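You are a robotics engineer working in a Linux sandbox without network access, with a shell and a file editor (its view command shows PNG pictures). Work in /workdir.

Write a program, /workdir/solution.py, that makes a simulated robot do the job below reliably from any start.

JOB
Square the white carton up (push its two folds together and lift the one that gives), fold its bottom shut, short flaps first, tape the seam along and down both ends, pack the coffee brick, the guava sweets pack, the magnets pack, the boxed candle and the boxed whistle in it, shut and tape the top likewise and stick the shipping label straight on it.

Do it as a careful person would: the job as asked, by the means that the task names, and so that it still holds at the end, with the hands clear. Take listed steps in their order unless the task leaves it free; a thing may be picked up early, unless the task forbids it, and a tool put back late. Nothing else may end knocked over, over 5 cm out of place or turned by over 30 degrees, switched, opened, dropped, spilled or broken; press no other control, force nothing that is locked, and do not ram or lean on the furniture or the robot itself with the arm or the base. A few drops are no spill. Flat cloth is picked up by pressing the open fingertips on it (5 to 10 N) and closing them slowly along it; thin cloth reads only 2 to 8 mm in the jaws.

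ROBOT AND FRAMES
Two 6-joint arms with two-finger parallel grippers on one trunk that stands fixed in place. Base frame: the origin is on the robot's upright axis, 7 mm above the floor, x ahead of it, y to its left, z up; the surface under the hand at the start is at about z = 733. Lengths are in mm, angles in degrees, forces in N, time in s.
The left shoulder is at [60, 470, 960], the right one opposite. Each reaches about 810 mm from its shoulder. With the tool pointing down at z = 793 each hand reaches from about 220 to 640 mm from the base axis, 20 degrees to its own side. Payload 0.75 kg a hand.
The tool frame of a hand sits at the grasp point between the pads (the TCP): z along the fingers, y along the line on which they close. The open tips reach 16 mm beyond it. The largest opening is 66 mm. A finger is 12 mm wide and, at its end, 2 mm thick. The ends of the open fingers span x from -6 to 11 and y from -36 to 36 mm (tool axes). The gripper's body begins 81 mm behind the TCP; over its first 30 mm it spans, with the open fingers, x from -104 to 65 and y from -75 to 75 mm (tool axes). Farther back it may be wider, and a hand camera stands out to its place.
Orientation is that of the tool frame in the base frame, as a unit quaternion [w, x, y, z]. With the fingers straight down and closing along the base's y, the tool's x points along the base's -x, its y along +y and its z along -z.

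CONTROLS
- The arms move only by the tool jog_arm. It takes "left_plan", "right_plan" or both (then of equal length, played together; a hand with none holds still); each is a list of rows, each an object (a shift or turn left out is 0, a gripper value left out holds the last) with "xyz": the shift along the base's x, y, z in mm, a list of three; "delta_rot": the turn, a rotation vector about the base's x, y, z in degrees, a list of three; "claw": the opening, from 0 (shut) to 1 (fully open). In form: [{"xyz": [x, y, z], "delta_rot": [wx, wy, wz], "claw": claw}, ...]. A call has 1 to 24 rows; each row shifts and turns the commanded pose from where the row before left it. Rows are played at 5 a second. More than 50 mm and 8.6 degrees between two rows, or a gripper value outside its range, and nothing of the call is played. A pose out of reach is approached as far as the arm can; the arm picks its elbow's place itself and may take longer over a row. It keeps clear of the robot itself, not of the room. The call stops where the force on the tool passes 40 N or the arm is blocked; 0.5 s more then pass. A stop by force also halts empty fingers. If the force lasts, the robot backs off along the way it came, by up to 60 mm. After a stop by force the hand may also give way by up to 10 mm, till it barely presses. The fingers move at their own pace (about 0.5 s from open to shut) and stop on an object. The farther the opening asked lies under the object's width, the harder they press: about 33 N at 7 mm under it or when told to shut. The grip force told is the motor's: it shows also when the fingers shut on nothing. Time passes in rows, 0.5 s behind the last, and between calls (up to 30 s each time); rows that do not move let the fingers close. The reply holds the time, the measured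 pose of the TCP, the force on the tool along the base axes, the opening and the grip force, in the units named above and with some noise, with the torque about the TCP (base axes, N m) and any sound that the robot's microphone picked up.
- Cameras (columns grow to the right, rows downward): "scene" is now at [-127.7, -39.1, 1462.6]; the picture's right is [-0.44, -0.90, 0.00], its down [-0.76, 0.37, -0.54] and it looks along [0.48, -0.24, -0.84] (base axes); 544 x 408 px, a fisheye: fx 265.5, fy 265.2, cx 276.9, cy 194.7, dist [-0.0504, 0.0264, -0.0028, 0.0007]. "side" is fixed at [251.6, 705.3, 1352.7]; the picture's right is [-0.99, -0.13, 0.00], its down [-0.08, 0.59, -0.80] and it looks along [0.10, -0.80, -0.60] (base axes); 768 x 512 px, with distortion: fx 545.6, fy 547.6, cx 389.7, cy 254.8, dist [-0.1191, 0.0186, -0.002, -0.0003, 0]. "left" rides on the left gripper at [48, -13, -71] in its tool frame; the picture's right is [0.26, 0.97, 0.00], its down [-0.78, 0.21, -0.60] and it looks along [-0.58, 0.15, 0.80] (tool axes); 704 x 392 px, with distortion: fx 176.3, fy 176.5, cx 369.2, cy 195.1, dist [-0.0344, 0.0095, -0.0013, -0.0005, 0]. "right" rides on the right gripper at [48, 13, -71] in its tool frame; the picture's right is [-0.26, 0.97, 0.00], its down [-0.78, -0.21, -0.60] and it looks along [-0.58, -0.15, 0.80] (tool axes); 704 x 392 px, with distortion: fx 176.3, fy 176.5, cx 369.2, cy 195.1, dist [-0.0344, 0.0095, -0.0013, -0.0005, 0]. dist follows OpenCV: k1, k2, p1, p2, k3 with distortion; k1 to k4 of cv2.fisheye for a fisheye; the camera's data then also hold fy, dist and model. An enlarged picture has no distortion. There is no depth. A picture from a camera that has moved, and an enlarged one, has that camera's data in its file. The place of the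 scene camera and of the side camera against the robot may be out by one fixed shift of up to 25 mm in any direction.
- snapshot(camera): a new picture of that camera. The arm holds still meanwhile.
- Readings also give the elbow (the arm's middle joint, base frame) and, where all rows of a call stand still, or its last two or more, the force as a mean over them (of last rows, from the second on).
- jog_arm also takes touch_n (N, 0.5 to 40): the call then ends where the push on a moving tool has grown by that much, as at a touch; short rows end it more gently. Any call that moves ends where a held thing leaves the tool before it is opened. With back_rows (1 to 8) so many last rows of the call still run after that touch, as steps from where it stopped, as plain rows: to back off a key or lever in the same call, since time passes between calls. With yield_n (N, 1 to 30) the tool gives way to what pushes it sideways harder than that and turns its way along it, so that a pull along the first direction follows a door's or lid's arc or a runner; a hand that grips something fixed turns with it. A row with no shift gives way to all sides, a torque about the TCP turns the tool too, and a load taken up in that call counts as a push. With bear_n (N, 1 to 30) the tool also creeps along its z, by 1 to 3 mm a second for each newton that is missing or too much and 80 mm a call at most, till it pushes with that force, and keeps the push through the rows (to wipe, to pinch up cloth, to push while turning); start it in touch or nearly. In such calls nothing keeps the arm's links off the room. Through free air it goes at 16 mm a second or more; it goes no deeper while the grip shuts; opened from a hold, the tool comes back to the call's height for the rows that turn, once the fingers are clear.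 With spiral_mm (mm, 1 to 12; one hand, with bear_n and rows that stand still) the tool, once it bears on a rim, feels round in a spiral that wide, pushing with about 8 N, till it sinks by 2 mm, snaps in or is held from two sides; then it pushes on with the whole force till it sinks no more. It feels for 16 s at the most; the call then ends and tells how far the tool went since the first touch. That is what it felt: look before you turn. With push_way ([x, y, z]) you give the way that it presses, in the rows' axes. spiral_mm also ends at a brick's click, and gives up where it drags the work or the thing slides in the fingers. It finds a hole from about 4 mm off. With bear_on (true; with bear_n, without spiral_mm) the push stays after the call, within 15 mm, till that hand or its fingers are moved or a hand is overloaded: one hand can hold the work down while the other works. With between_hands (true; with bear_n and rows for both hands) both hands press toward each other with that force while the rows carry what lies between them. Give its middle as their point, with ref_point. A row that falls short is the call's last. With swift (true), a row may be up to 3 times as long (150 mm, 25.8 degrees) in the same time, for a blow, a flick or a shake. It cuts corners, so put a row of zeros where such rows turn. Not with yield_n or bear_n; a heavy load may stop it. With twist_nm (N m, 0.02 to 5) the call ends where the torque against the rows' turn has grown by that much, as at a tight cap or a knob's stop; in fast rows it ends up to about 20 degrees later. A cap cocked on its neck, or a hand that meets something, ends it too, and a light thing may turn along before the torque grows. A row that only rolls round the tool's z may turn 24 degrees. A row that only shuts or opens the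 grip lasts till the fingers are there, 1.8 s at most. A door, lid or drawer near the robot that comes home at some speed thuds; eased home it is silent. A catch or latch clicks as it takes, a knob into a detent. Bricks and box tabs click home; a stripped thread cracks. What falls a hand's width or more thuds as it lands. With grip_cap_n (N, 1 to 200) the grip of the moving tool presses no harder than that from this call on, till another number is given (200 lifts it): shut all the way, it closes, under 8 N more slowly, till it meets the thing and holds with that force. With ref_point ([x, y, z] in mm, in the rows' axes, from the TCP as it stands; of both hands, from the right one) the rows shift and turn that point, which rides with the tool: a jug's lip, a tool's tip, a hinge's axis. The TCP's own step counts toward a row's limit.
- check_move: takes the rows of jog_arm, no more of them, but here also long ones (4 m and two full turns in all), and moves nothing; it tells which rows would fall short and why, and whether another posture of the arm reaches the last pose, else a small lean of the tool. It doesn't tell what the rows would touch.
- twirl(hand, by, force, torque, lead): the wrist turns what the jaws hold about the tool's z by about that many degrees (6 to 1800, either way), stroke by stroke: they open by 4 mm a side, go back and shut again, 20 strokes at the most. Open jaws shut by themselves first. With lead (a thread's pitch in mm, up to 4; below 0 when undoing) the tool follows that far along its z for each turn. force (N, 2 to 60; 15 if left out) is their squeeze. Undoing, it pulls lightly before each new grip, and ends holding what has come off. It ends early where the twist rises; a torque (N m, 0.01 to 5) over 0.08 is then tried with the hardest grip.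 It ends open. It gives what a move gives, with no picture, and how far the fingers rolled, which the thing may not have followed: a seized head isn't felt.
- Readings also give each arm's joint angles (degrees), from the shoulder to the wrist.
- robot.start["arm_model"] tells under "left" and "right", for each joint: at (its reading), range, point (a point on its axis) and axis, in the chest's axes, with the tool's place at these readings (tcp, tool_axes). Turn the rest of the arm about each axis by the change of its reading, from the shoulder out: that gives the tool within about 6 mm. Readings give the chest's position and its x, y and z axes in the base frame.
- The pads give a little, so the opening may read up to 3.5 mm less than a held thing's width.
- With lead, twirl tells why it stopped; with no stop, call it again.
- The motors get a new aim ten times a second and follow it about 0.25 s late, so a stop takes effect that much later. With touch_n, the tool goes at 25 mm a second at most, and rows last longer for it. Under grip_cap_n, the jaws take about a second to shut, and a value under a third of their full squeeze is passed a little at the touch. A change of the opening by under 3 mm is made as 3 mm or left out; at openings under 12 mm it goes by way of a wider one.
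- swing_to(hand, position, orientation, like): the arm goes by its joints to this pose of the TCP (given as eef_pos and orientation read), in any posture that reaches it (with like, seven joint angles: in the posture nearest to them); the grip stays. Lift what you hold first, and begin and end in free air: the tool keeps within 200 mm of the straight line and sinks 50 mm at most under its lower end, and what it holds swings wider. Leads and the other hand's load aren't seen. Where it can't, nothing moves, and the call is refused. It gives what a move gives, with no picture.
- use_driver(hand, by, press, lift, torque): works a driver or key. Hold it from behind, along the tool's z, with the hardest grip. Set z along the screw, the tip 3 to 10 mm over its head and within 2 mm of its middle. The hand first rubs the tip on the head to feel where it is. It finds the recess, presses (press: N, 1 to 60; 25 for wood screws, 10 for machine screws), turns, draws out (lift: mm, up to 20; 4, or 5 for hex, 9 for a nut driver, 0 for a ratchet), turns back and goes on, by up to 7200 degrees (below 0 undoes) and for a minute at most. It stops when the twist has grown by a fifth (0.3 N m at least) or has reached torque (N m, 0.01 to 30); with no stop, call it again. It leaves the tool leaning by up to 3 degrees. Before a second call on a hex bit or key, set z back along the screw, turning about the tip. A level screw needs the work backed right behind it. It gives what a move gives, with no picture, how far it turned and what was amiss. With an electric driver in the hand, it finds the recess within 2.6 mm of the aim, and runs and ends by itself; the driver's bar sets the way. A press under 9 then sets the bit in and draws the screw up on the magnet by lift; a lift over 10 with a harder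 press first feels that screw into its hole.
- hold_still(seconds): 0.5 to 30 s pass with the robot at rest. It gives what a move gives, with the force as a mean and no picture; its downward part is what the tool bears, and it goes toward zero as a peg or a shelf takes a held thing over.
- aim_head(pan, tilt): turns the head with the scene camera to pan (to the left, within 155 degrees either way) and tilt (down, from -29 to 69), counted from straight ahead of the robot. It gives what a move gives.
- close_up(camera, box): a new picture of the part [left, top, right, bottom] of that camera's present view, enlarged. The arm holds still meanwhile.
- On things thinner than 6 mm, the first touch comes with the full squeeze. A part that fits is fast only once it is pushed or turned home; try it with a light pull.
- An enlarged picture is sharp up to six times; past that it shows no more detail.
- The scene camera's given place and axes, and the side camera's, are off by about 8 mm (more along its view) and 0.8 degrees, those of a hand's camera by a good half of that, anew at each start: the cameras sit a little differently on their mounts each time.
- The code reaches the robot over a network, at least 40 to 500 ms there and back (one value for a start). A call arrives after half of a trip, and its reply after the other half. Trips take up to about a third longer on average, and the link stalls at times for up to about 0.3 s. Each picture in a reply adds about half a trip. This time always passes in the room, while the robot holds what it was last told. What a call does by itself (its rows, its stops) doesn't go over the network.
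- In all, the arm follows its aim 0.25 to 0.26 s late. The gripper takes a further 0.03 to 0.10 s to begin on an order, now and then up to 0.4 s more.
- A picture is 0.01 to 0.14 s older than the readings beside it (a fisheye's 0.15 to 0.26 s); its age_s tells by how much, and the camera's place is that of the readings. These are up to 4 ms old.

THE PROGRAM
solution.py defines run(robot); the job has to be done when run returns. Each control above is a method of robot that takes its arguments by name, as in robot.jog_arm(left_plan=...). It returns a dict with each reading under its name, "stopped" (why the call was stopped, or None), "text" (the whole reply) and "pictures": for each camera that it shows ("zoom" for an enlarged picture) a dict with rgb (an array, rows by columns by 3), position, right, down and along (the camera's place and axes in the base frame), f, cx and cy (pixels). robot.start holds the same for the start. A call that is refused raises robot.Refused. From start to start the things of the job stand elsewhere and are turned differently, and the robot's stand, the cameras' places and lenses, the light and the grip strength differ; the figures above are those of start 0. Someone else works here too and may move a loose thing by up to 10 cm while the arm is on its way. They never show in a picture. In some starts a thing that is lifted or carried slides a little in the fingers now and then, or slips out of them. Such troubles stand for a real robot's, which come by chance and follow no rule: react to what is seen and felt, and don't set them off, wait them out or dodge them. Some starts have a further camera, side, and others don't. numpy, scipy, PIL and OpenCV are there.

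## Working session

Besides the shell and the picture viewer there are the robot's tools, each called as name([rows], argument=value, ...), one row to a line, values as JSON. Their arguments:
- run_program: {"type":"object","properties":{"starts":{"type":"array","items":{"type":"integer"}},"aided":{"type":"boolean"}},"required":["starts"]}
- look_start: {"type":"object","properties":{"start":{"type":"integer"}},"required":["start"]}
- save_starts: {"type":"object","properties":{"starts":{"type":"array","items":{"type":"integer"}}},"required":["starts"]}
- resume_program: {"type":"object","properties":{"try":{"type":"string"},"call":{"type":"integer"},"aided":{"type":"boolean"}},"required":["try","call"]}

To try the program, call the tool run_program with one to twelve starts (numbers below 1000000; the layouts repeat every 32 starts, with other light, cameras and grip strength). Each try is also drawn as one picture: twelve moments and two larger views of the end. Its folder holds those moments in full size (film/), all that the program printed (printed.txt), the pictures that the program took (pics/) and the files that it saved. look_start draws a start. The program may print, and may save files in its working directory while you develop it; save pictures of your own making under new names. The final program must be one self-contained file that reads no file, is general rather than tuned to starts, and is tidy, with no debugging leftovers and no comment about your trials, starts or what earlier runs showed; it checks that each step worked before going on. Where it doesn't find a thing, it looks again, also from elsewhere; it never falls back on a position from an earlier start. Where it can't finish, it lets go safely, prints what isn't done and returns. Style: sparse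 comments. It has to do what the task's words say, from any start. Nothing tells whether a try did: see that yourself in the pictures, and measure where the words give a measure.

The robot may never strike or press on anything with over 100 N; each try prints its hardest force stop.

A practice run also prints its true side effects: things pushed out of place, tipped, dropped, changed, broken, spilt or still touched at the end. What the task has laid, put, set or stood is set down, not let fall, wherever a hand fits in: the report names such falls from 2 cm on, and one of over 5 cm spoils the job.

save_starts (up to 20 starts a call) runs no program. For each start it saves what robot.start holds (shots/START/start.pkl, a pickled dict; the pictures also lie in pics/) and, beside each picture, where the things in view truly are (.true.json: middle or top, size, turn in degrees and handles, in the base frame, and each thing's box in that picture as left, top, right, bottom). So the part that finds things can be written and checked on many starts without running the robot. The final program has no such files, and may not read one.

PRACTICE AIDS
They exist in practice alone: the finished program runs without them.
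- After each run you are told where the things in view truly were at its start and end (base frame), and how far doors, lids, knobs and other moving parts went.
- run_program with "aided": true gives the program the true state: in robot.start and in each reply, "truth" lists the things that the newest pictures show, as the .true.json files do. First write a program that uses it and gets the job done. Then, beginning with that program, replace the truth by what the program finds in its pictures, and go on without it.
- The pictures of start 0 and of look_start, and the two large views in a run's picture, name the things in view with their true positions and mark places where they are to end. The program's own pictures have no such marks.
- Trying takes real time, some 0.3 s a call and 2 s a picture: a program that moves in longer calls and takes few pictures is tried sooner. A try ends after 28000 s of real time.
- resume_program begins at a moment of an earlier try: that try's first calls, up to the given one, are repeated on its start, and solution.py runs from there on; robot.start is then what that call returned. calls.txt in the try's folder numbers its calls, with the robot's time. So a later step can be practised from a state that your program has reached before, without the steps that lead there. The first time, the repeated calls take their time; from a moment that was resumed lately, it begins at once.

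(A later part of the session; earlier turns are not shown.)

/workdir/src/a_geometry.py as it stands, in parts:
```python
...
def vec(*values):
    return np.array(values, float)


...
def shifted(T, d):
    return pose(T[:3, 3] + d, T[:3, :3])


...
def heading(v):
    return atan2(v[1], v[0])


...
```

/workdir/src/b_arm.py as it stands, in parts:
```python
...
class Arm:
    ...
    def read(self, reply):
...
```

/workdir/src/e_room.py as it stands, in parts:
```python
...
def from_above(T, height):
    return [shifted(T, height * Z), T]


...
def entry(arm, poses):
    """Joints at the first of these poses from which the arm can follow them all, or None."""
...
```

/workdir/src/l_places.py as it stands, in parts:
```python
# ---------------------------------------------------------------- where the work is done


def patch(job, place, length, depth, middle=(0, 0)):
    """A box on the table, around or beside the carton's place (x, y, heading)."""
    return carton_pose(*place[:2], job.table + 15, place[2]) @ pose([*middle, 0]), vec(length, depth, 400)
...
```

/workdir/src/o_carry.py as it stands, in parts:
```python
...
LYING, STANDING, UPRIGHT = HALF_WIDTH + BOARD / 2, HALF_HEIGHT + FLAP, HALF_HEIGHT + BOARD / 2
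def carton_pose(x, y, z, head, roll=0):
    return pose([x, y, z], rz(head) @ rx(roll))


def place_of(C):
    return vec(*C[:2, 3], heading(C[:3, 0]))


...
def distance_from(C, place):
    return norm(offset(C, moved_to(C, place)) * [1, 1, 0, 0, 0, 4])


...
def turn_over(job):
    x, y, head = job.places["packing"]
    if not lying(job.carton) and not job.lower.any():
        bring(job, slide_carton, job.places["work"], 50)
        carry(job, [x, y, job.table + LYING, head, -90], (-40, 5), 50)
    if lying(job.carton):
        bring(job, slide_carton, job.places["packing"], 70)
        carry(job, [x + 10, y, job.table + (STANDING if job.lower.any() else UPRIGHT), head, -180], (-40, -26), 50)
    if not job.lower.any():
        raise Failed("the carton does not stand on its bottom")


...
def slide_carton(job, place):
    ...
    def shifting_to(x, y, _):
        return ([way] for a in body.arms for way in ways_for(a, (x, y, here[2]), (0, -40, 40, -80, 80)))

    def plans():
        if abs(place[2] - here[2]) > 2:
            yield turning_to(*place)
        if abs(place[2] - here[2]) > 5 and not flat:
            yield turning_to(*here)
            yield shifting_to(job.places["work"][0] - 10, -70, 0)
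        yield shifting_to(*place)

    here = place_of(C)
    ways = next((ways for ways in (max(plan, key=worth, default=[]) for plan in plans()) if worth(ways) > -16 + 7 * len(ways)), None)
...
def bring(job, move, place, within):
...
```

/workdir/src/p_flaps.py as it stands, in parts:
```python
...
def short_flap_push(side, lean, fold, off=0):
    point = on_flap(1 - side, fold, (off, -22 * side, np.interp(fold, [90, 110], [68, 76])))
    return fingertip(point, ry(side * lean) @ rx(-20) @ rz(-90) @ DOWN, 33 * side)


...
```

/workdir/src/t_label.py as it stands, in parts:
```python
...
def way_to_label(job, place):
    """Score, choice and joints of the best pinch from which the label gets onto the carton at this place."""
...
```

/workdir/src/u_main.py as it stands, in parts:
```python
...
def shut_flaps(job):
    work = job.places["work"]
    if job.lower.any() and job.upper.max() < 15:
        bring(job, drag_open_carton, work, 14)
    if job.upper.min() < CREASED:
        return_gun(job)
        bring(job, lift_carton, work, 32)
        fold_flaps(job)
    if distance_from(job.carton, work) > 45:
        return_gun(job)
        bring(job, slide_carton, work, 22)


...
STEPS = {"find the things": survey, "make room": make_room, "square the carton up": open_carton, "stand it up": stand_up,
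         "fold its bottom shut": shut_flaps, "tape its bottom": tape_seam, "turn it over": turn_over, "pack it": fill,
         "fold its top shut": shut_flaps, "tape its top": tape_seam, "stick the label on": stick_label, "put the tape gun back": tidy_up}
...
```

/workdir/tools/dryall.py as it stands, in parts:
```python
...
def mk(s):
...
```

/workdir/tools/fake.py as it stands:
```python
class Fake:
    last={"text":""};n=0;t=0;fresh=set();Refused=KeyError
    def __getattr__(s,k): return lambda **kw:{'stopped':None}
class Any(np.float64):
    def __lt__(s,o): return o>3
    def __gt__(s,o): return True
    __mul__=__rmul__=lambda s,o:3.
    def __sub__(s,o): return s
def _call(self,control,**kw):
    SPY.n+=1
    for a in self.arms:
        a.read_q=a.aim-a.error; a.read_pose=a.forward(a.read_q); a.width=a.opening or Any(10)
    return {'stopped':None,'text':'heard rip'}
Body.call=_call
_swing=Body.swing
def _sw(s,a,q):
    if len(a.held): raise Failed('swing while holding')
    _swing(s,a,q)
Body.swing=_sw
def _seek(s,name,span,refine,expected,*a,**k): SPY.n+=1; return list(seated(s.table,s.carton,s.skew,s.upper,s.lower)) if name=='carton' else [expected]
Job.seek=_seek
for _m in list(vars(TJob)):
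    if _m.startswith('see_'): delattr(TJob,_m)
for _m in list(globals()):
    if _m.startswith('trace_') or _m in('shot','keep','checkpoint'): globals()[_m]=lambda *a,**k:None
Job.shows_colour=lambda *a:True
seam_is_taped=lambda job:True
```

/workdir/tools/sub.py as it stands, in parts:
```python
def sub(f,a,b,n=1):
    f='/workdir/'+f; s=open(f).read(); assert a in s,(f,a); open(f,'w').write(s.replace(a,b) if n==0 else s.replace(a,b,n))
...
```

```bash
cd /workdir && cat src/s_pack.py
```

```text
# ---------------------------------------------------------------- packing

SLOTS = {"coffee brick": (57, -37, 0), "guava sweets pack": (-55, -37, 0), "boxed candle": (55, 40, 0),
         "boxed whistle": (-40, 40, 0), "magnets pack": (55, -37, 36)}
GENTLE_GRIP = 12


def thing_grip(size, turn, pitch, along=0, askew=0, lean=0):
    """The tool in a thing's frame. Fingers that come askew or leaning turn the thing as they close."""
    height = TIP * cos(pitch) + 8 * abs(sin(pitch)) + max(size[2] - 20, 7, 33 * abs(sin(lean)) + 2)
    return pose([along * size[0], 0, height - size[2] / 2], rz(turn + askew) @ rx(lean) @ ry(pitch) @ DOWN)


def hold_thing(arm, grip, size):
    centres = [(x * (size[0] - size[1]) / 2, 0, 0) for x in (-1, 0, 1)]
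    arm.held = np.c_[apply(inv(grip), centres), [norm(size[1:]) / 2] * 3]


def slot_pose(name, size, turn, lean):
    """A thing in the carton's frame, tipped toward the middle on its inner edge so that the hand fits in."""
    row = np.sign(SLOTS[name][1])
    edge = SLOTS[name] + vec(0, -row * size[1] / 2, 1.5 * BOARD - HALF_HEIGHT + 1)
    return pose(edge, rx(row * lean)) @ pose(size * [0, row, 1] / 2, rz(turn))


def ways_to_grip(job, arm, place, size, boxes, *choices):
    """With some reach to spare, and without the grips that have just missed."""
    def way(*hold):
        T = place @ thing_grip(size, *hold)
        return from_above(T, 70) + [shifted(T, 5 * unit((T[:3, 3] - arm.shoulder) * [1, 1, 0]))]

    return [w for w in ranked(arm, way, choices, boxes, OPENING, touching=job.furniture()[:1]) if (arm, w[1]) not in job.missed]


def ways_to_lift(job, thing, arms, boxes):
    """Lists of (arm, grip, joints over the thing), from plain grips to those for a thing at the end of the reach."""
    place, size = thing
    turns = range(0, 360, 90 if size[0] < OPENING - 5 else 180)

    def fits(arm, hold):
        q = arm.postures(place @ thing_grip(size, *hold))[0]
        return not any(hold[3:]) or gaps(*arm_spheres(arm, q, OPENING), [(place, size)]).min() > -2

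    def cost(score, hold):
        return np.abs(hold[1:]) @ [1 / 15, 15, 1 / 6, 1 / 4] - min(score, 8)

    for choices in (((0, 180), range(-60, 61, 15), (0, -0.2, 0.2), [0], [0]),
                    (turns, range(-60, 61, 15), (0, -0.2, 0.2), (0, -12, 12, -24, 24), (0, -6, 6, -11, 11))):
        ways = []
        for arm in arms:
            found = ways_to_grip(job, arm, place, size, boxes, *choices)
            found = sorted((w for w in found if w[0] > -3 and fits(arm, w[1])), key=lambda w: cost(*w[:2]))
            ways += [(arm, hold, q) for _, hold, q in found[:4]]
        yield ways


def ways_into_carton(job, name, C):
    """For each arm and pitch of the grip with which a thing goes into its slot: the score and how it lies there."""
    size, boxes = job.things[name][1], carton_boxes(C)
    walls = [job.platform] + boxes[::3] + boxes[1::3]
    ways = {}
    for arm, pitch in itertools.product(job.body.arms, range(-30, 31, 10)):
        def way(*lie):
            return from_above(C @ slot_pose(name, size, *lie) @ thing_grip(size, 0, pitch), 200 - SLOTS[name][2])
        found = ranked(arm, way, [(0, 180), (16, 19)], walls, size[1] + 8)
        if found and found[0][0] > -9:
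            ways[arm, pitch] = found[0]
    return ways


def packing_plan(job, name, place, ways, boxes):
    """Score, arm, grip, joints over the thing and lie in the slot, for a thing that lies at this place."""
    plans = [(min(score - 6, fit) + 0.2 * fit, arm, grip, q, ((lie[0] + grip[0]) % 360, lie[1]))
             for (arm, pitch), (fit, lie, there) in ways.items()
             for score, grip, q in ways_to_grip(job, arm, place, job.things[name][1], boxes, (0, 180), [pitch])
             if score > 0 and q[4] * there[4] > 0]
    return max(plans, key=lambda plan: plan[0], default=None)


def pick(job, name, arm, hold, q):
    body = job.body
    job.park(body.other(arm))
    job.fly((arm, q, OPENING))
    place, size = job.see_thing(name, arm)
    grip = thing_grip(size, *hold)
    job.missed.append((arm, hold))
    body.line(arm, shifted(place @ grip, size[2] * Z), step=15)
    body.settle(arm)
    if norm(offset(place, job.see_thing(name, arm)[0])) > 8:
        raise Failed(f"the {name} has moved")
    body.line(arm, job.things[name][0] @ grip, step=6)
    body.settle(arm, within=6, tries=2)
    body.grip(arm, 0, grip_cap_n=GENTLE_GRIP)
    log("picked", name, arm.width, err(arm))
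    if not -9 < arm.width - size[0 if hold[0] % 180 else 1] < 4 + 10 * any(hold[3:]):
        raise Failed(f"the {name} is not in the fingers")
    job.carried, job.missed = (name, arm, grip), []
    grip = thing_grip(size, *hold[:3])
    hold_thing(arm, grip, size)
    body.line(arm, shifted(arm.target, 70 * Z), step=15)
    return grip


def put(job, name, arm, grip, place, height):
    body, size = job.body, job.things[name][1]
    job.fly((arm, from_above(place @ grip, height), None), without=[name])
    body.settle(arm, within=2.5)
    with suppress(Failed):
        seen = job.see_held(name, arm, grip)
        unturned = pose(R=grip[:3, :3] @ seen[:3, :3].T) @ seen
        grip = next((T for T in (seen, unturned) if arm.track(through([arm.target, *from_above(place @ T, height)])) is not None), grip)
    body.line(arm, *from_above(shifted(place @ grip, 25 * Z), height - 25), step=15)
    body.line(arm, place @ grip, step=5, learn=False)
    body.grip(arm, arm.width + 9)
    arm.held, job.carried = Arm.held, None
    job.things[name] = place, size
    body.line(arm, shifted(place @ grip, height * Z), step=15)
    trace_thing(job, name, place, arm)


def free_spots(job, name, xs, ys, z, keep_free):
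    """Poses for a thing outside these boxes, with room for fingers beside it and beside the others; the handiest first."""
    size = job.things[name][1]
    solid = job.room("carton", name)[2:]
    keep_free = keep_free + [(T, s + [0, 44, 0]) for other, (T, s) in job.things.items() if other != name]
    grid = list(itertools.product(np.linspace(-0.5, 0.5, 5), np.linspace(-0.5, 0.5, 5), [0]))
    poses = np.array([pose([x, y, z + size[2] / 2], rz(turn)) for x, y, turn in itertools.product(xs, ys, range(-90, 90, 15))])

    def spread(extent):
        return (extent * grid) @ poses[:, :3, :3].swapaxes(1, 2) + poses[:, None, :3, 3]

    foot, fingers = spread(size + 12), spread(vec(40, size[1] + 50, 0))
    room = np.min([gaps(foot, 0, solid + keep_free), gaps(fingers, 0, solid), job.inland(foot) - 6], (0, 2))
    outward = poses[:, :3, 3] - job.body.left.shoulder
    scores = np.minimum(room, 12) - np.abs(wrap(heading(poses[:, :3, 0].T) - heading(outward.T), 180)) / 30 - norm(outward[:, :2] - [270, -50], axis=1) / 25
    return [poses[k] for k in np.argsort(-scores) if room[k] > 0]


def drag_thing(job, name):
    """Slides a thing that the fingers cannot get around to where they can: they press on it, or push it, also round a bend."""
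    place, size = job.things[name]
    boxes = job.room(name)[1:]

    def moved(by, bend, part=1):
        return nudged(place, np.r_[rz(bend * part / 2) @ by, 0, 0, bend] * part)

    def pressing(by, _, turn, pitch, lean):
        start = fingertip(apply(place, size * Z / 2), rz(heading(by)) @ rx(lean) @ ry(pitch) @ rz(turn) @ DOWN)
        return from_above(start, 50) + from_above(shifted(start, by), 50)[::-1]

    def raking(by, bend, turn, pitch, lean):
        behind = apply(place, (size / 2 - 12) * Z) - unit(by) * (np.abs(unit(by) @ place[:3, :3]) @ size / 2 + 10)
        poses = []
        for part in np.linspace(0, 1, 4):
            z = rz(heading(by)) @ rx(lean) @ ry(pitch * (1 - part / 2)) @ -Z
            tips = apply(moved(by, bend, part) @ inv(place), behind) - (part == 0) * unit(by) * (8 + pitch / 3.5)
            poses.append(fingertip(tips, axes(z, np.cross(rz(bend * part) @ by, z)) @ rz(turn)))
        return [shifted(poses[0], 50 * Z), *poses, shifted(poses[-1], 50 * Z)]

    def plans():
        slants = (0, 12, 24, 33, 42, 50), range(-48, 49, 12)
        for way, apart, bends, tilts in (pressing, 30, [0], ((0, -10, 10), (0, -5, 5))), (raking, 90, [0], slants), (raking, 90, (-35, 35, -70, 70), slants):
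            shifts = [rz(heading(place[:3, 1]) + head) @ X * length for length in (50, 80, 110) for head in range(0, 360, apart)]
            shifts.sort(key=lambda by: norm(place[:2, 3] + by[:2] - [380, place[1, 3]]) + norm(by) / 2)
            for by, bend, arm in itertools.product(shifts, bends, job.body.arms):
                if abs(bend) < norm(by) and min(distance_between((moved(by, bend, part), size), boxes) for part in (0.5, 1)) > 5:
                    ways = [w for w in ranked(arm, partial(way, by, bend), [(0, 180), *tilts], boxes, 30) if w[0] > -3]
                    if ways and next(ways_to_lift(job, (moved(by, bend), size), job.body.arms, boxes)):
                        _, choice, q = max(ways, key=lambda w: min(w[0], 9) - norm(w[1][1:]) / 10)
                        log("plan drag", name[:9], arm.name, ii(place[:2, 3]), way.__name__, ii(by), bend, choice)
                        yield arm, q, way(by, bend, *choice), way is pressing, moved(by, bend)

    for arm, q, poses, presses, goal in plans():
        job.park(job.body.other(arm))
        job.fly((arm, q, 30))
        job.body.settle(arm)
        if norm(offset(place, job.see_thing(name, arm)[0])) > 8:
            return True
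        if presses:
            press_and_slide(job.body, {arm: poses}, 6)
        else:
            job.body.line(arm, *poses[1:], step=6, learn=False)
        job.things[name], job.missed = (goal, size), []
        job.see_thing(name, arm, anywhere=True)
        return True
    return False


def move_aside(job, name, C, ways, keep_free):
    """Sets a thing down outside these boxes: where it can be packed from, or else where the left hand gets it."""
    place, size = job.things[name]
    boxes = job.room(name)[1:]
    if not any(ways_to_lift(job, (place, size), job.body.arms, boxes)):
        return drag_thing(job, name)

    def nearer(T):
        return np.diff(norm([T[:3, 3], place[:3, 3]] - job.body.left.shoulder, axis=1)) > 40

    later = job.room("carton", name)[1:] + carton_boxes(C)
    carton = [(T, s + 20) for T, s in carton_boxes(job.carton, job.upper, job.lower, job.skew)]
    on_table = free_spots(job, name, range(250, 620, 15), range(-200, 560, 15), job.table, keep_free + carton)
    ready = (T for T in on_table[::len(on_table) // 150 + 1] if packing_plan(job, name, T, ways, later))
    handy = [T for T in on_table[:60:5] if nearer(T) or distance_between((place, size), keep_free + carton) < 0]
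    between_hands = partial(free_spots, job, name, range(250, 400, 30), range(-75, 91, 30))
    relays = between_hands(job.table, carton)
    if job.skew > 75:
        relays += [T for T in between_hands(job.table + 12, []) if job.over_carton(T, 45)]
    spots = [*itertools.islice(ready, 12), *handy, *filter(nearer, relays[::len(relays) // 25 + 1])]
    goals = [T @ pose(R=rz(turn)) for T in spots if norm((T - place)[:3, 3]) > 20 for turn in (0, 180)]
    for lifts in ways_to_lift(job, (place, size), job.body.arms, boxes):
        for T, (arm, hold, q) in itertools.product(goals, lifts):
            if any(score > 0 and q[4] * there[4] > 0 for score, _, there in ways_to_grip(job, arm, T, size, boxes, *[[c] for c in hold[:3]])):
                log("plan aside", name[:9], arm.name, hold, ii(place[:2, 3]), ii(T[:2, 3]))
                put(job, name, arm, pick(job, name, arm, hold, q), T, 70)
                job.see_thing(name, arm, anywhere=True)
                return True
    return False


def make_room(job):
    """Moves the things that lie in the way of the work, or that could not be got at later."""
    C, W = [carton_pose(x, y, job.table + UPRIGHT, head) for x, y, head in (job.places["packing"], job.places["work"])]
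    area = squaring_area(job, job.places["squaring"])
    area += [patch(job, job.places["work"], 300, 230), patch(job, job.places["packing"], 310, 290, (0, -10))]
    ways = {name: ways_into_carton(job, name, C) for name in SLOTS}

    def misplaced(name):
        thing, others = job.things[name], job.room("carton", name)[1:]
        return distance_between(thing, area) < 0 or not (
            any(ways_to_lift(job, thing, [job.body.left], others + carton_boxes(C)))
            or any(packing_plan(job, name, thing[0], ways_into_carton(job, name, T), others + carton_boxes(T)) for T in (C, W)))

    for _ in range(12):
        names = sorted(SLOTS, key=lambda name: norm(job.things[name][0][:3, 3] - job.carton[:3, 3]))
        if not any(misplaced(name) and move_aside(job, name, C, ways[name], area) for name in names):
            break
    log("plan left", [n for n in SLOTS if misplaced(n)])


def left_to_pack(job):
    for name, (place, size) in list(job.things.items()):
        if np.all(np.abs(apply(inv(job.carton) @ place, box_corners(size - 20))) < [HALF_LENGTH, HALF_WIDTH, HALF_HEIGHT]):
            job.packed[name] = job.things.pop(name)
    return list(job.things)


def pack_one(job):
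    """Packs the next thing that a hand can take to its slot, or else moves one to where it can."""
    names = [name for name in SLOTS if name in job.things and (not SLOTS[name][2] or "coffee brick" in job.packed)]
    ways = {name: ways_into_carton(job, name, job.carton) for name in names}
    for name in names:
        place, size = job.things[name]
        plan = packing_plan(job, name, place, ways[name], job.room(name)[1:])
        if plan:
            score, arm, hold, q, lie = plan
            log("plan", name[:9], arm.name[0], hold, round(score))
            grip = pick(job, name, arm, hold, q)
            put(job, name, arm, grip, job.see_carton() @ slot_pose(name, size, *lie), 200 - SLOTS[name][2])
            if not job.shows_colour(name, arm):
                raise Failed(f"the {name} is not in the carton")
            return True
    return any(move_aside(job, name, job.carton, ways[name], []) for name in names)
```

```bash
cd /workdir && cat > /tmp/t1.py <<'E'
import sys; sys.argv=['x']
exec(open('/workdir/tools/dryall.py').read().split("import re,multi")[0]); import re
job=mk(1034)
for n,f in list(STEPS.items())[1:10]: f(job)
x,y,head=place_of(job.carton); print(x,y,head,job.places, job.label[:3,3], heading(job.label[:3,0]))
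places=[(x,y,head)]+[(job.places["packing"][0]+15,y,head) for y in range(-80,131,30)]
for p in places: print(np.round(p), way_to_label(job,p)[:2])
pickle.dump({k:v for k,v in vars(job).items() if k!='body'},open('/tmp/j1034.pkl','wb'))
E
python3 /tmp/t1.py
```

```text
353.20282220734043 -154.41460642275166 112.28571428571426 {'squaring': (378, 20, 74), 'work': (335, -110, 112.28571428571429), 'packing': (335, 15.0, 97)} [ 592.44 -163.89  819.  ] -32.194217630355084
[ 353. -154.  112.] (-99, None)
[350. -80. 112.] (np.float64(-23.071887550227576), (0, 30, 90))
[350. -50. 112.] (np.float64(-22.89647481771457), (0, 30, 90))
[350. -20. 112.] (-99, None)
[350.  10. 112.] (np.float64(-22.014167821910373), (0, 30, 90))
[350.  40. 112.] (np.float64(-21.04983466811782), (10, 22, 90))
[350.  70. 112.] (np.float64(5.4625869629426465), (10, 30, 90))
[350. 100. 112.] (np.float64(5.169410856190055), (0, 30, 90))
[350. 130. 112.] (np.float64(6.634634132138741), (0, 30, -90))
```

```bash
cd /workdir && cat > /tmp/p.py <<'E'
exec(open('/workdir/tools/sub.py').read())
sub('src/o_carry.py','''        yield shifting_to(*place)
''','''        yield shifting_to(*place)
        yield shifting_to(*(here + place) / 2)
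''')
sub('src/o_carry.py','bring(job, slide_carton, job.places["work"], 50)','bring(job, slide_carton, job.places["work"] + TAPING_SHIFT, 55)')
sub('src/u_main.py','if distance_from(job.carton, work) > 45:','if distance_from(job.carton, work + TAPING_SHIFT) > 55:')
sub('src/l_places.py','''where the work is done

''','''where the work is done

TAPING_SHIFT = vec(6, -20, 0)

''')
E
cat tools/sub.py; python3 /tmp/p.py; python3 tools/dryall.py 1034 1051 1052 1028; cat src/m_job.py
```

```text
def sub(f,a,b,n=1):
    f='/workdir/'+f; s=open(f).read(); assert a in s,(f,a); open(f,'w').write(s.replace(a,b) if n==0 else s.replace(a,b,n))
def cut(f,a,b,new):
    f='/workdir/'+f; s=open(f).read(); i=s.index(a); j=s.index(b,i) if b else len(s); open(f,'w').write(s[:i]+new+s[j:])
1034: 528c; 1051: 471c; 1052: 533c pack 18s ['boxed candle']; 1028: 440c; # ---------------------------------------------------------------- what is known of the work

CAMERAS = "scene", "left", "right"


class Job:
    def __init__(self, body, table):
        self.body, self.table = body, table
        self.top = self.carton = self.gun = self.gun_home = self.label = self.label_grip = self.carried = None
        self.skew, self.upper, self.lower = FLAT, np.zeros(4), np.zeros(4)
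        self.things, self.packed, self.places = {}, {}, {}
        self.platform, self.leaflet, self.overview, self.missed = PLATFORM, [], [], []
        self.tape_laid = self.label_laid = False

    @property
    def lid(self):
        """The frame of the shut upper face: x to the left end, y toward the robot."""
        return self.carton @ pose([0, 0, HALF_HEIGHT + BOARD / 2])

    @property
    def gun_held(self):
        return any(arm.load for arm in self.body.arms)

    def furniture(self):
        return [(pose([600, 0, self.table - 50]), vec(1200, 2000, 100)), self.platform, *ARM_BASES]

    def fixtures(self, *without):
        boxes = list(self.leaflet)
        if self.label is not None and "label" not in without:
            boxes.append((self.label @ pose([14, 0, -37]), vec(144, 120, 76)))
        if self.gun is not None and not self.gun_held and "tape gun" not in without:
            boxes += [(self.gun @ pose(middle), vec(*size)) for middle, size in GUN_BOXES]
        return boxes

    def room(self, *without):
        boxes = self.furniture() + self.fixtures(*without) + [box for name, box in self.things.items() if name not in without]
        if self.carton is not None and "carton" not in without:
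            boxes += carton_boxes(self.carton, self.upper, self.lower, self.skew)
        return boxes

    def inland(self, points):
        """How far these points lie within the table's edge."""
        return (self.top[1] / 2 - np.abs(apply(inv(self.top[0]), points)[..., :2])).min(-1)

    def fly(self, *goals, without=()):
        """Takes arms to (arm, joints or the poses to follow next, opening) through free air."""
        goals = [(arm, entry(arm, to) if isinstance(to, list) else to, width) for arm, to, width in goals]
        for arm, q, _ in goals:
            if q is None:
                raise Failed(f"the {arm.name} arm does not reach")
        self.overview = []
        travel(self.body, self.room(*without), *goals)

    def park(self, *arms):
        away = [(arm, PARKED, OPENING) for arm in arms or self.body.arms if joint_distance(arm.aim, PARKED) > 10 and not len(arm.held)]
        if away:
            self.fly(*away)

    def look(self, camera, name=None, points=None):
        """A picture, enlarged around the points if they are far, with all that may hide the named thing in it."""
        body = self.body
        wide = points is None or camera != "scene" and norm(points.mean(0) - getattr(body, camera).pose[:3, 3]) < 180
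        picture = body.snapshot(camera) if wide else body.close_up(camera, points)
        picture.balanced = np.float32(picture.rgb * body.balance[camera])
        centres, radii = zip(*[arm_spheres(arm, arm.q, arm.width, bare=True) for arm in body.arms])
        picture.spheres = np.hstack(centres)[0], np.hstack(radii)
        picture.boxes = [(self.platform[0], self.platform[1] + 4)] + (self.room(name)[2:] if name else [])
        return picture

    def whole_table(self):
        self.overview = self.overview or [self.look("scene", None, part + self.table * Z) for part in TABLE_PARTS]
        return self.overview

    def likely(self, name, height, outlines, turns, pictures):
        plan = Plan(self.table + height, cell=4.0)
        alike = [box for other, box in self.things.items() if other != name and THINGS[other][1] in outlines]
        free = np.minimum(self.inland(plan.points) + 25, gaps(plan.points, 0, self.fixtures(name) + alike)) > 12
        return candidates(pictures, plan, outlines, turns, 3, free)

    def seek(self, name, span, refine, expected, guesses=None, hands=(), solids=None):
        """What refine(pictures, pose) finds at the expected pose, or else at one of the guesses for the whole table.

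        Given its solids, the thing is also sought as it might have fallen."""
        def closely(T, cameras, least=23, refine=refine, span=span):
            result = refine([self.look(camera, name, apply(T, span)) for camera in cameras], T)
            if sure(*result[-2:], least):
                yield result

        def sightings():
            if expected is not None:
                yield from closely(expected, ["scene"] + [arm.name for arm in hands], 14)
            for cameras in (CAMERAS[:1], CAMERAS) if guesses else ():
                self.park()
                pictures = self.whole_table() + [self.look(camera) for camera in cameras[1:]]
                for T in guesses(pictures) + [expected] * (expected is not None):
                    yield from closely(T, cameras)
            if guesses and solids:
                fallen = partial(fit_fallen, solids=solids, table=self.table, rests=self.room(name))
                for T in self.likely(name, 25, {solids[0].colour: circle(0, 0, 30)}, [0], pictures):
                    yield from closely(T, CAMERAS, refine=fallen, span=box_corners([2.2, 2.2, 0.6]) * span.max())

        fair = []
        for *state, found, seen in sightings():
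            fair.append((found / seen, state))
            if found > 0.64 * seen:
                break
        if not fair:
            raise Failed(f"the {name} is not to be seen")
        return max(fair, key=lambda sighting: sighting[0])[1]

    def see_carton(self, *hands, anywhere=False, by=fit_carton):
        def refine(pictures, C):
            return by(pictures, C, *shape)

        def guesses(pictures):
            if self.carton is None:
                outline = {"white": rectangle((414, 270))}
                return [T @ pose(R=rx(-90)) for T in self.likely("carton", 7, outline, range(45, 136, 5), pictures)]
            C, *shape[:], _, _ = search_carton(pictures, self.carton, self.skew, self.upper, self.lower)
            return [C]

        if self.carton is not None:
            self.carton, self.skew, self.upper, self.lower = seated(self.table, self.carton, self.skew, self.upper, self.lower)
        shape = [self.skew, self.upper, self.lower]
        boxes = carton_boxes(np.eye(4), self.upper, self.lower, self.skew)
        if anywhere or by is not fit_carton:
            boxes += carton_boxes(np.eye(4), skew=50 * anywhere)
        span = np.vstack([apply(T, box_corners(size + 50)) for T, size in boxes])
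        self.carton, self.skew, self.upper, self.lower = self.seek("carton", span, refine, self.carton, anywhere and guesses, hands)
        return self.carton

    def see_gun(self, *hands, anywhere=False):
        def guesses(pictures):
            parts = {"red": rectangle((136, 40), (-88, -17)), "not wood": circle(36, 8, 64)}
            return [shifted(T, -32 * Z) for T in self.likely("tape gun", 32, parts, range(0, 360, 10), pictures)]

        def refine(pictures, T):
            if self.lies_flat(T):
                return fit_pose(pictures, levelled(T, self.table), GUN_SOLIDS, on_table(12, 6))
            return fit_pose(pictures, T, GUN_SOLIDS, [6] * 6)

        self.gun, = self.seek("tape gun", GUN_SPAN, refine, self.gun, anywhere and guesses, hands, GUN_SOLIDS)
        return self.gun

    def lies_flat(self, T, height=0):
        return norm(offset(T, levelled(T, self.table + height))) < 12

    def see_label(self, *hands, anywhere=False):
        def guesses(pictures):
            feeder = {"black": rectangle((200, 140))}
            return [T @ pose([-20, 0, 37]) for T in self.likely("label", 38, feeder, range(-60, 61, 10), pictures)]

        refine = partial(fit_pose, solids=LABEL_SOLIDS, spread=on_table(14, 10))
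        self.label, = self.seek("label", box_corners([220, 190, 0]), refine, self.label, anywhere and guesses, hands)
        return self.label

    def see_thing(self, name, *hands, anywhere=False):
        place, size = self.things.get(name, (None, vec(*THINGS[name][0])))
        solids = [block(size, THINGS[name][1], piece=12)]

        def refine(pictures, T):
            ground = levelled(T, self.table + 10 * self.over_carton(T))
            sides = [pose(size[2] / 2 * Z)] + [pose(size[1] / 2 * Z, rx(90))] * int(anywhere and abs(size[1] - size[2]) > 5)
            starts = [(ground @ pose(R=rz(turn)) @ side, on_table(10, 14)) for side in sides for turn in (0, -35, 35, 90)[:1 + 3 * anywhere]]
            starts += [(T, [6] * 6)] * (not self.lies_flat(T, size[2] / 2))
            return best_fit(fit_pose(pictures, T, solids, spread) for T, spread in starts)

        guesses = partial(self.likely, name, size[2] / 2, {solids[0].colour: rectangle(size + 20)}, range(0, 180, 15))
        if anywhere and place is not None and place[2, 2] < cos(12):  # one picture does not tell how a thing leans
            place = None
        T, = self.seek(name, box_corners([180, 180, 40]), refine, place, anywhere and guesses, hands, solids)
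        self.things[name] = face_up(T, size)
        return self.things[name]

    def shows_colour(self, name, arm):
        """Whether a thing is where it was put, for places too dark and narrow to see its edges."""
        place, size = self.things[name]
        pictures = [self.look(camera, name, apply(place, box_corners(size + 80))) for camera in ("scene", arm.name)]
        shown, seen = colour_at(pictures, apply(place, Plan(size[2] / 2, -size[:2] / 2, size[:2] / 2).points), THINGS[name][1])
        return shown.sum() >= 0.08 * seen.sum()

    def over_carton(self, T, margin=0):
        extent = (207, np.inf, 135) if self.skew > 75 else (HALF_LENGTH, HALF_WIDTH, HALF_HEIGHT)
        return np.all(np.abs(apply(inv(self.carton), T[:3, 3])) + margin < extent)

    def see_held(self, name, arm, grip):
        """The grip that the hand truly has on a thing."""
        size = self.things[name][1]
        askew = np.clip(3 * (arm.width - size[1]), 1.5, 14)
        refine = partial(fit_pose, solids=[block(size, THINGS[name][1], piece=12)], spread=(7, 1.5, 6, askew, 12, askew), pivot=grip)
        T, = self.seek(name, box_corners(size + 70), refine, arm.pose @ inv(grip), hands=[arm])
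        return inv(T) @ arm.pose

    def see_held_gun(self, arm, grip, sags=(0,)):
        def refine(pictures, T):
            pivot = grip @ pose([3.5, 0, 6.6])
            return best_fit(fit_pose(pictures, T @ pivot @ pose(R=ry(-sag)) @ inv(pivot), GUN_SOLIDS, (6, 6, 6, 3, 6, 4), pivot)
                            for sag in sags)

        T, = self.seek("tape gun", GUN_SPAN, refine, arm.pose @ inv(grip))
        return inv(T) @ arm.pose

    def see_held_label(self):
        """Finds the grip on the label as it will be once that lies flat."""
        pinch, right, grip = pose(LABEL_PINCH), self.body.right, self.label_grip

        def refine(pictures, hanging):
            def model(x, droop=LABEL_DROOP):
                return [right.pose @ inv(grip) @ pinch @ pose(x[:3], rz(x[3]) @ ry(droop + x[4]) @ rx(x[5])) @ inv(pinch)]
            x, found, seen = fit(pictures, LABEL_SOLIDS, model, (5, 10, 2, 8, 8, 2))
            return model(x * [1, 1, 0, 1, 0, 0], 0)[0], found, seen

        T, = self.seek("label", box_corners([170, 150, 70]) - 35 * Z, refine, right.pose @ inv(grip))
        self.label_grip = inv(T) @ right.pose
        return self.label_grip

    def see_stuck_label(self):
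        refine = partial(fit_pose, solids=LABEL_SOLIDS, spread=on_table(10, 8))
        T, = self.seek("label", box_corners([220, 190, 0]), refine, self.lid @ pose(LABEL_SPOT + Z))
        return inv(self.lid) @ T

    def survey(self):
        wide = self.look("scene")
        self.platform = find_platform(self.whole_table())
        self.top = find_table(wide, self.table)
        self.leaflet = find_leaflet(wide, self.top[0])
        for see in self.sightings():
            see(anywhere=True)
        self.gun_home = self.gun

    def sightings(self):
        yield partial(self.see_carton, by=fit_flaps)
        if self.label_grip is None:
            yield self.see_label
        if not self.gun_held:
            yield self.see_gun
        yield from [partial(self.see_thing, name) for name in THINGS if name not in self.packed]

    def look_round(self):
        """What is hidden is taken to lie where it was last seen."""
        for see in self.sightings():
            with suppress(Failed):
                see(anywhere=True)
```

```bash
cd /workdir && cat src/e_room.py | sed -n 100,214p
```

```text
    def near(q):
        if random.random() < 0.5:
            return q + random.normal(size=6) * vec(15, 12, 15, 30, 25, 30) + random.random() * (PARKED - q) * [0.5, 1, 1, 0, 0, 0]
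        T = arm.forward(q)
        away = random.uniform(0, 130) * Z - random.uniform(0, 110) * T[:3, 2] + random.normal(size=3) * 12
        path = arm.track(between(T, shifted(T, away)), q)
        return q if path is None else path[-1]

    def straightened(path):
        corners = [path[0]]
        while len(path) > 1:
            path = path[next(i for i in range(len(path) - 1, 0, -1) if i == 1 or clear(path[0], path[i])):]
            corners.append(path[0])
        return np.array(corners)

    random = np.random.default_rng(0)
    ends = [(q, clearance(q)) for q in (arm.aim, goal)]
    if clear(arm.aim, goal):
        return [goal]
    trees, paths = ([[arm.aim]], [[goal]]), []
    for k in range(600):
        mine, theirs = trees[k % 2], trees[1 - k % 2]
        path = mine[random.integers(len(mine))]
        q = near(path[-1])
        if arm.allows(q) and max(q[4] * np.sign(end[4]) for end, _ in ends) > 20 and clear(path[-1], q):
            mine.append(path + [q])
            nearest = sorted(theirs, key=lambda p: joint_distance(p[-1], q))[:3]
            paths += [straightened((mine[-1] + rest[::-1])[::1 - 2 * (k % 2)]) for rest in nearest if clear(q, rest[-1])][:1]
        if len(paths) > (7 if len(arm.held) else 1):
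            break
    return list(min(paths, key=lambda p: joint_distance(p[1:], p[:-1]).sum())[1:]) if paths else None


def travel(body, boxes, *goals):
    """Takes arms to (arm, joints, opening) through free air, together where they do not meet."""
    for order in (goals, goals[::-1]):
        at = {a: (a.aim, a.width) for a in body.arms}
        strokes = []
        for arm, goal, width in order:
            widest = max(arm.width, width or 0)
            corners = free_path(arm, goal, boxes, arm_spheres(body.other(arm), *at[body.other(arm)]), widest)
            if corners is None:
                break
            rows = [q for a, b in zip([arm.aim] + corners, corners) for q in joint_line(a, b, 4.5 if arm.load else 6.5) + [b]]
            late = np.linspace(-1, 2, len(rows)) > 0
            strokes.append(Stroke(arm, rows, None if width is None else np.where(late, width, arm.opening)))
            at[arm] = goal, widest
        else:
            break
    else:
        raise Failed("no free way for the " + " and ".join(g[0].name for g in goals) + " arm")
    flips = any(s.arm.aim[4] * q[4] < 0 for s in strokes for q in s.joints)
    if len(strokes) == 2 and not flips and all(
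            gap_between(*[arm_spheres(s.arm, s.joints[min(i, len(s.joints) - 1)], OPENING) for s in strokes])[0] > 50
            for i in range(max(len(s.joints) for s in strokes))):
        body.play(*strokes)
        return
    for s in strokes:
        bends = [np.sign(q[4]) * (abs(q[4]) > 14 or q is s.joints[-1]) for q in s.joints]
        for bend, rows in itertools.groupby(range(len(bends)), bends.__getitem__):
            rows = list(rows)
            if bend * s.arm.aim[4] < 0:
                body.swing(s.arm, s.joints[rows[0]])
            if bend:
                body.play(Stroke(s.arm, [s.joints[i] for i in rows], None if s.widths is None else s.widths[rows]))


def entry(arm, poses):
    """Joints at the first of these poses from which the arm can follow them all, or None."""
    path = [poses[0]] + through(poses)
    tracks = [np.array(t) for t in (arm.track(path, q) for q in arm.postures(poses[0])) if t is not None]

    def cost(t):
        return joint_distance(t[0], arm.aim) + 20 * max(0, np.abs(t[:, [3, 5]]).max() - 155)

    return min(tracks, key=cost)[0] if tracks else None


def ease(arm, joints, boxes, width, others=(), touching=()):
    """Scores a path: clear of boxes, the other arm's spheres, the joints' limits and the straight wrist.

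    The fingertips may meet the `touching` boxes."""
    some = joints[np.unique(np.linspace(0, len(joints) - 1, 9).astype(int))]
    centres, radii = arm_spheres(arm, some, width)
    clear = min(15, gaps(centres, radii, boxes).min(), gaps(centres[:, radii > 8], radii[radii > 8], touching).min(),
                *[gap_between((centres, radii), other).min() - 5 for other in others])
    if gaps(centres, radii, [PLATFORM]).min() < 30:  # the robot keeps off its platform by the motors' readings
        clear = min(clear, gaps(*arm_spheres(arm, some - arm.error, width, bare=True), [PLATFORM]).min() + 2)
    read = joints - arm.error
    room = np.minimum(read - JOINT_MIN - [0, 0, 5, 0, 0, 0], JOINT_MAX - read).min()
    straight = np.abs(joints[:, 4]).min()
    return (clear + 0.6 * min(room - 12, 0) + 0.6 * min(straight - 22, 0) - 3 * (joints[0, 4] * arm.aim[4] < 0)
            - 0.01 * joint_distance(joints[0], arm.aim))


def ranked(arm, plan, choices, *surroundings, **more):
    """Score, arguments and first joints of each way to follow the poses that plan() gives, the easiest first."""
    found = []
    for choice in itertools.product(*choices):
        poses = plan(*choice)
        for q in arm.postures(poses[0]):
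            joints = arm.track([poses[0]] + through(poses, 50, 12), q)
            if joints is not None:
                found.append((ease(arm, joints, *surroundings, **more), choice, q))
    return sorted(found, key=lambda f: -f[0])


def easiest(arm, plan, choices, *surroundings, enough=np.inf):
    """Of ways that are easy enough, the one with the smallest arguments is taken."""
    found = ranked(arm, plan, choices, *surroundings)
    if not found:
        raise Failed(f"the {arm.name} arm does not reach")
    score, choice, q = max(found, key=lambda way: (min(way[0], enough), -norm(way[1])))
    log("easiest", arm.name, choice, score, ii(q), worst(arm, arm.track(plan(*choice)[:1] + through(plan(*choice), 50, 12), q), *surroundings[:2]))
    return choice, q
```

```bash
cd /workdir && cat > /tmp/t2.py <<'E'
import sys; sys.argv=['x']
exec(open('/workdir/tools/dryall.py').read().split("import re,multi")[0]); import re
job=mk(23); r=np.random.default_rng(0)
def way(arm, lean):
    folds = np.linspace(0, 90, 16)
    before = short_flap_push(arm.side, lean, folds[0], 15)
    pushes = [short_flap_push(arm.side, lean, fold) for fold in folds]
    return [job.carton @ T for T in from_above(before, 45) + pushes + [shifted(pushes[-1], 100 * Z)]]
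for arm in job.body.arms:
  print(arm.name)
  for x in (300,315,330,365,395,410):
    row=[]
    for y in (-185,-170,-140,-110,-95):
        cnt=np.zeros(5,int)
        for k in range(20):
            arm.error=r.normal(size=6)*[.9,.3,.5,2.5,1.4,2.3]
            job.carton=carton_pose(x,y,job.table+STANDING,108+(y+140)/7+r.normal()*3)
            cnt+=[entry(arm,way(arm,l)) is not None for l in (12,20,28,36,44)]
        row.append(' '.join('%2d'%c for c in cnt))
    print(x,' | '.join(row))
E
python3 /tmp/t2.py
```

```text
left
300  0  0  0  0 20 |  0  0  0 20 20 |  0  0 19 20 20 |  0  4 20 20 20 |  0 20 20 20 20
315  0  0  0  0 20 |  0  0  0 20 20 |  0  0  7 20 20 |  0  0 20 20 20 |  0 17 20 20 20
330  0  0  0  0 20 |  0  0  0 13 20 |  0  0  0 20 20 |  0  0 20 20 20 |  0  8 20 20 20
365  0  0  0  0 20 |  0  0  0  0 20 |  0  0  0 20 20 |  0  0 20 20 20 |  0  0 20 20 20
395  0  0  0  0  0 |  0  0  0  0 20 |  0  0  0  9 20 |  0  0  0 20 20 |  0  0 19 20 20
410  0  0  0  0  0 |  0  0  0  0  0 |  0  0  0  0 20 |  0  0  0 20 20 |  0  0  2 20 20
right
300 20 20 20 20 20 | 20 20 20 20 20 | 20 20 20 20 20 | 20 20 20 20 20 | 20 20 20 20 20
315 20 20 20 20 20 | 20 20 20 20 20 | 20 20 20 20 20 | 20 20 20 20 20 | 20 20 20 20 20
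330 20 20 20 20 20 | 20 20 20 20 20 | 20 20 20 20 20 | 20 20 20 20 20 | 20 20 20 20 20
365 20 20 20 20 20 | 20 20 20 20 20 | 20 20 20 20 20 | 20 20 20 20 20 | 20 20 20 20 20
395 20 20 20 20 20 | 20 20 20 20 20 | 20 20 20 20 20 | 20 20 20 20 20 | 20 20 20 20 20
410 20 20 20 20 20 | 20 20 20 20 20 | 20 20 20 20 20 | 20 20 20 20 20 | 20 20 20 20 20
```

```bash
cd /workdir && d=$(ls -d runs/115*119*); echo $d; grep -n -B6 -A8 "TROUBLE.*crease" $d/log.txt | cut -c1-220 | head -60
```

```text
runs/115_start119
163-441 t974 CHECKPOINT pack real 1349
164-441 t974 easiest left (15, 180) 14.08 (59 3 106 7 57 -27) 
165-441 t974 easiest right (58, 0) 10.16 (31 29 86 -113 -57 79) 
166-446 t988 see_carton 58/82 at (346 19 96) err (2 2 1 0) skew -1 (1 0 0 1) W88 B[90? 90 90? 90?] T[0 0 1 1]
167-452 t1001 see_carton 64/69 at (329 -122 109) err (2 1 1 1) skew -0 (-1 -1 1 0) W88 B[90? 90 90? 90?] T[-1 -1 0 0]
168-452 t1001 easiest left (28,) 14.19 (69 19 87 -26 48 106) 
169:452 t1001 TROUBLE the right arm does not reach shut_flaps:2646>fold_flaps:1882>crease_short_flaps:1847>easiest:876
170-458 t1011 see_carton 76/88 at (329 -122 109) err (3 1 0 1) skew -1 (-1 -1 0 0) W88 B[90? 90? 90? 90?] T[-1 -1 0 0]
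171-463 t1028 see_carton 89/97 at (328 -122 109) err (1 -12 1 6) skew -1 (-1 0 0 2) W88 B[90? 90? 90? 90?] T[-1? -1 0? 0]
172-464 t1028 see_label 27/27 (-0 1 1; -0.2)
173-465 t1028 see_gun 110/119 (1 2 -0; 1.0)
174-465 t1028 easiest left (28,) 13.58 (69 19 88 -26 48 106) 
175-465 t1028 easiest right (28,) 14.30 (26 -3 117 33 46 -7) 
176-467 t1036 see_carton 81/98 at (329 -123 108) err (3 0 1 0) skew -1 (-1 -1 0 1) W88 B[90 90 90? 90?] T[-1 -1 0 0]
177-470 t1044 see_carton 85/94 at (329 -122 109) err (3 1 1 1) skew -1 (40 -1 42 0) W88 B[90? 90 90? 90?] T[41 41 0 0]
```

```bash
cd /workdir && d=runs/115_start119; grep -n "TROUBLE\|CHECKPOINT\|GAVE" $d/log.txt | cut -c1-250; sed -n '/CHECKPOINT fold1/,/CHECKPOINT tape1/p' $d/log.txt | grep -v "^[0-9]* t[0-9]* gun\b" | cut -c1-200 | tail -32
```

```text
13:44 t90 CHECKPOINT survey real 141
25:77 t164 CHECKPOINT room real 232
44:124 t264 CHECKPOINT square real 374
49:134 t294 CHECKPOINT stand real 413
57:172 t383 CHECKPOINT fold1 real 554
98:258 t601 TROUBLE a move was out of reach tape_seam:2666>return_gun:2224>line:389>move:328
113:298 t664 CHECKPOINT tape1 real 964
122:320 t724 CHECKPOINT flip real 1051
163:441 t974 CHECKPOINT pack real 1349
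169:452 t1001 TROUBLE the right arm does not reach shut_flaps:2646>fold_flaps:1882>crease_short_flaps:1847>easiest:876
185:509 t1137 CHECKPOINT fold2 real 1597
225:592 t1340 TROUBLE a move was out of reach tape_seam:2666>return_gun:2224>line:389>move:328
234:613 t1384 TROUBLE the tape does not cover the seam and both ends tape_seam:2670
244:636 t1432 TROUBLE a move was out of reach tape_seam:2659>pick_gun:2052>line:389>move:328
287:730 t1655 TROUBLE a move was out of reach tape_seam:2666>return_gun:2224>line:389>move:328
296:752 t1703 CHECKPOINT tape2 real 2467
308:816 t1849 CHECKPOINT label real 2676
310:818 t1851 CHECKPOINT tidy real 2678
242 t538 TEXT ['heard: rip, rip, rip, rip']
243 t540 TEXT ['heard: rip']
243 t540 aim (120 0 12) read (119 2 8) true (121 5 10) F (-9 3 -1) 12.00 (-1 3 -1)
245 t548 aim (142 -5 -12) read (143 -4 -10) true (146 -2 -9) F (-12 6 -4) 12.00 (-1 3 -1)
246 t550 TEXT ['heard: rip']
246 t550 aim (136 -5 -18) read (136 -3 -28) true (139 0 -27) F (10 -2 -4) 12.00 (-1 3 0)
247 t554 aim (134 -5 -42) read (136 -4 -41) true (140 2 -42) F (7 -2 -1) 12.20 (-1 3 0)
248 t560 aim (131 -5 -42) read (135 -6 -41) true (141 1 -42) F (6 -1 -1) 12.20 (-1 3 0)
249 t565 TEXT ['heard: rip, rip']
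249 t565 aim (128 -5 -42) read (134 -5 -42) true (140 1 -43) F (6 0 -1) 12.30 (-1 3 0)
250 t567 aim (126 -5 -42) read (133 -4 -51) true (140 2 -53) F (19 -6 -5) 12.50 (-1 3 0)
251 t570 TEXT ['heard: snap']
251 t570 aim (126 -5 -42) read (136 -2 -50) true (143 3 -51) F (17 -4 -5) 12.60 (-1 3 0)
252 t574 aim (161 -5 70) read (162 -5 65) true (165 -2 68) F (2 0 -8) 12.00 (-1 3 0)
253 t576 easiest right (-12,) 9.46 (16 -12 127 160 -73 24) 
258 t601 TEXT ["right hand out of reach, approached as far as the arm can: row 15 (row 15: the arm would meet the robot's body; short by 4.0 mm and 0.0 degrees)"]
258 t601 TROUBLE a move was out of reach tape_seam:2666>return_gun:2224>line:389>move:328
263 t611 TEXT ['stopped in row 3 (right hand): the held thing left the tool; the commanded pose is now the measured one']
265 t613 see_carton 60/73 at (337 -111 113) err (1 1 1 1) skew 4 (89 88 89 90) W88 B[90 90 90 90] T[0 0? 0? 2?]
270 t629 see_carton 62/82 at (337 -111 112) err (0 0 1 1) skew 4 (89 88 89 90) W88 B[90? 90 90 90] T[0? 0? 0? 2?]
271 t629 see_label 27/27 (-0 1 1; -0.3)
272 t629 see_gun 111/118 (1 3 -0; 0.8)
273 t629 see_thing 47/47 coffee br (1 -1 0; 0.4) (55 36)
274 t629 see_thing 39/39 guava swe (-1 -1 0; -0.0) (50 30)
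287 t629 see_thing 4/7! 0/32! 0/29! 4/12! 8/8! 74/82 boxed can (1 2 0; 1.5) (40 38)
288 t629 see_thing 36/36 boxed whi (1 -1 0; 0.0) (45 34)
289 t629 see_thing 36/39 magnets p (-0 -2 0; 0.8) (50 24)
289 t629 easiest left (-90, -25) 14.12 (44 -1 112 40 48 19) 
289 t629 easiest right (-90, -25) 10.23 (2 -5 116 -137 -71 -11) 
294 t660 see_carton 61/85 at (337 -111 113) err (1 1 1 1) skew 4 (88 88 89 91) W88 B[90 90 90 90] T[0 0 0? 2?]
297 t660 tape (39 39 40 41 40 40 40 39 38 36 33 30 0 0 18 17) (-3 -1 0 2 4 10 17 22 27 31 33 35 0 0 45 43) (44 44 44 44 44 42 42 40 39 0 0 0 49 48 0 0)
298 t664 CHECKPOINT tape1 real 964
```

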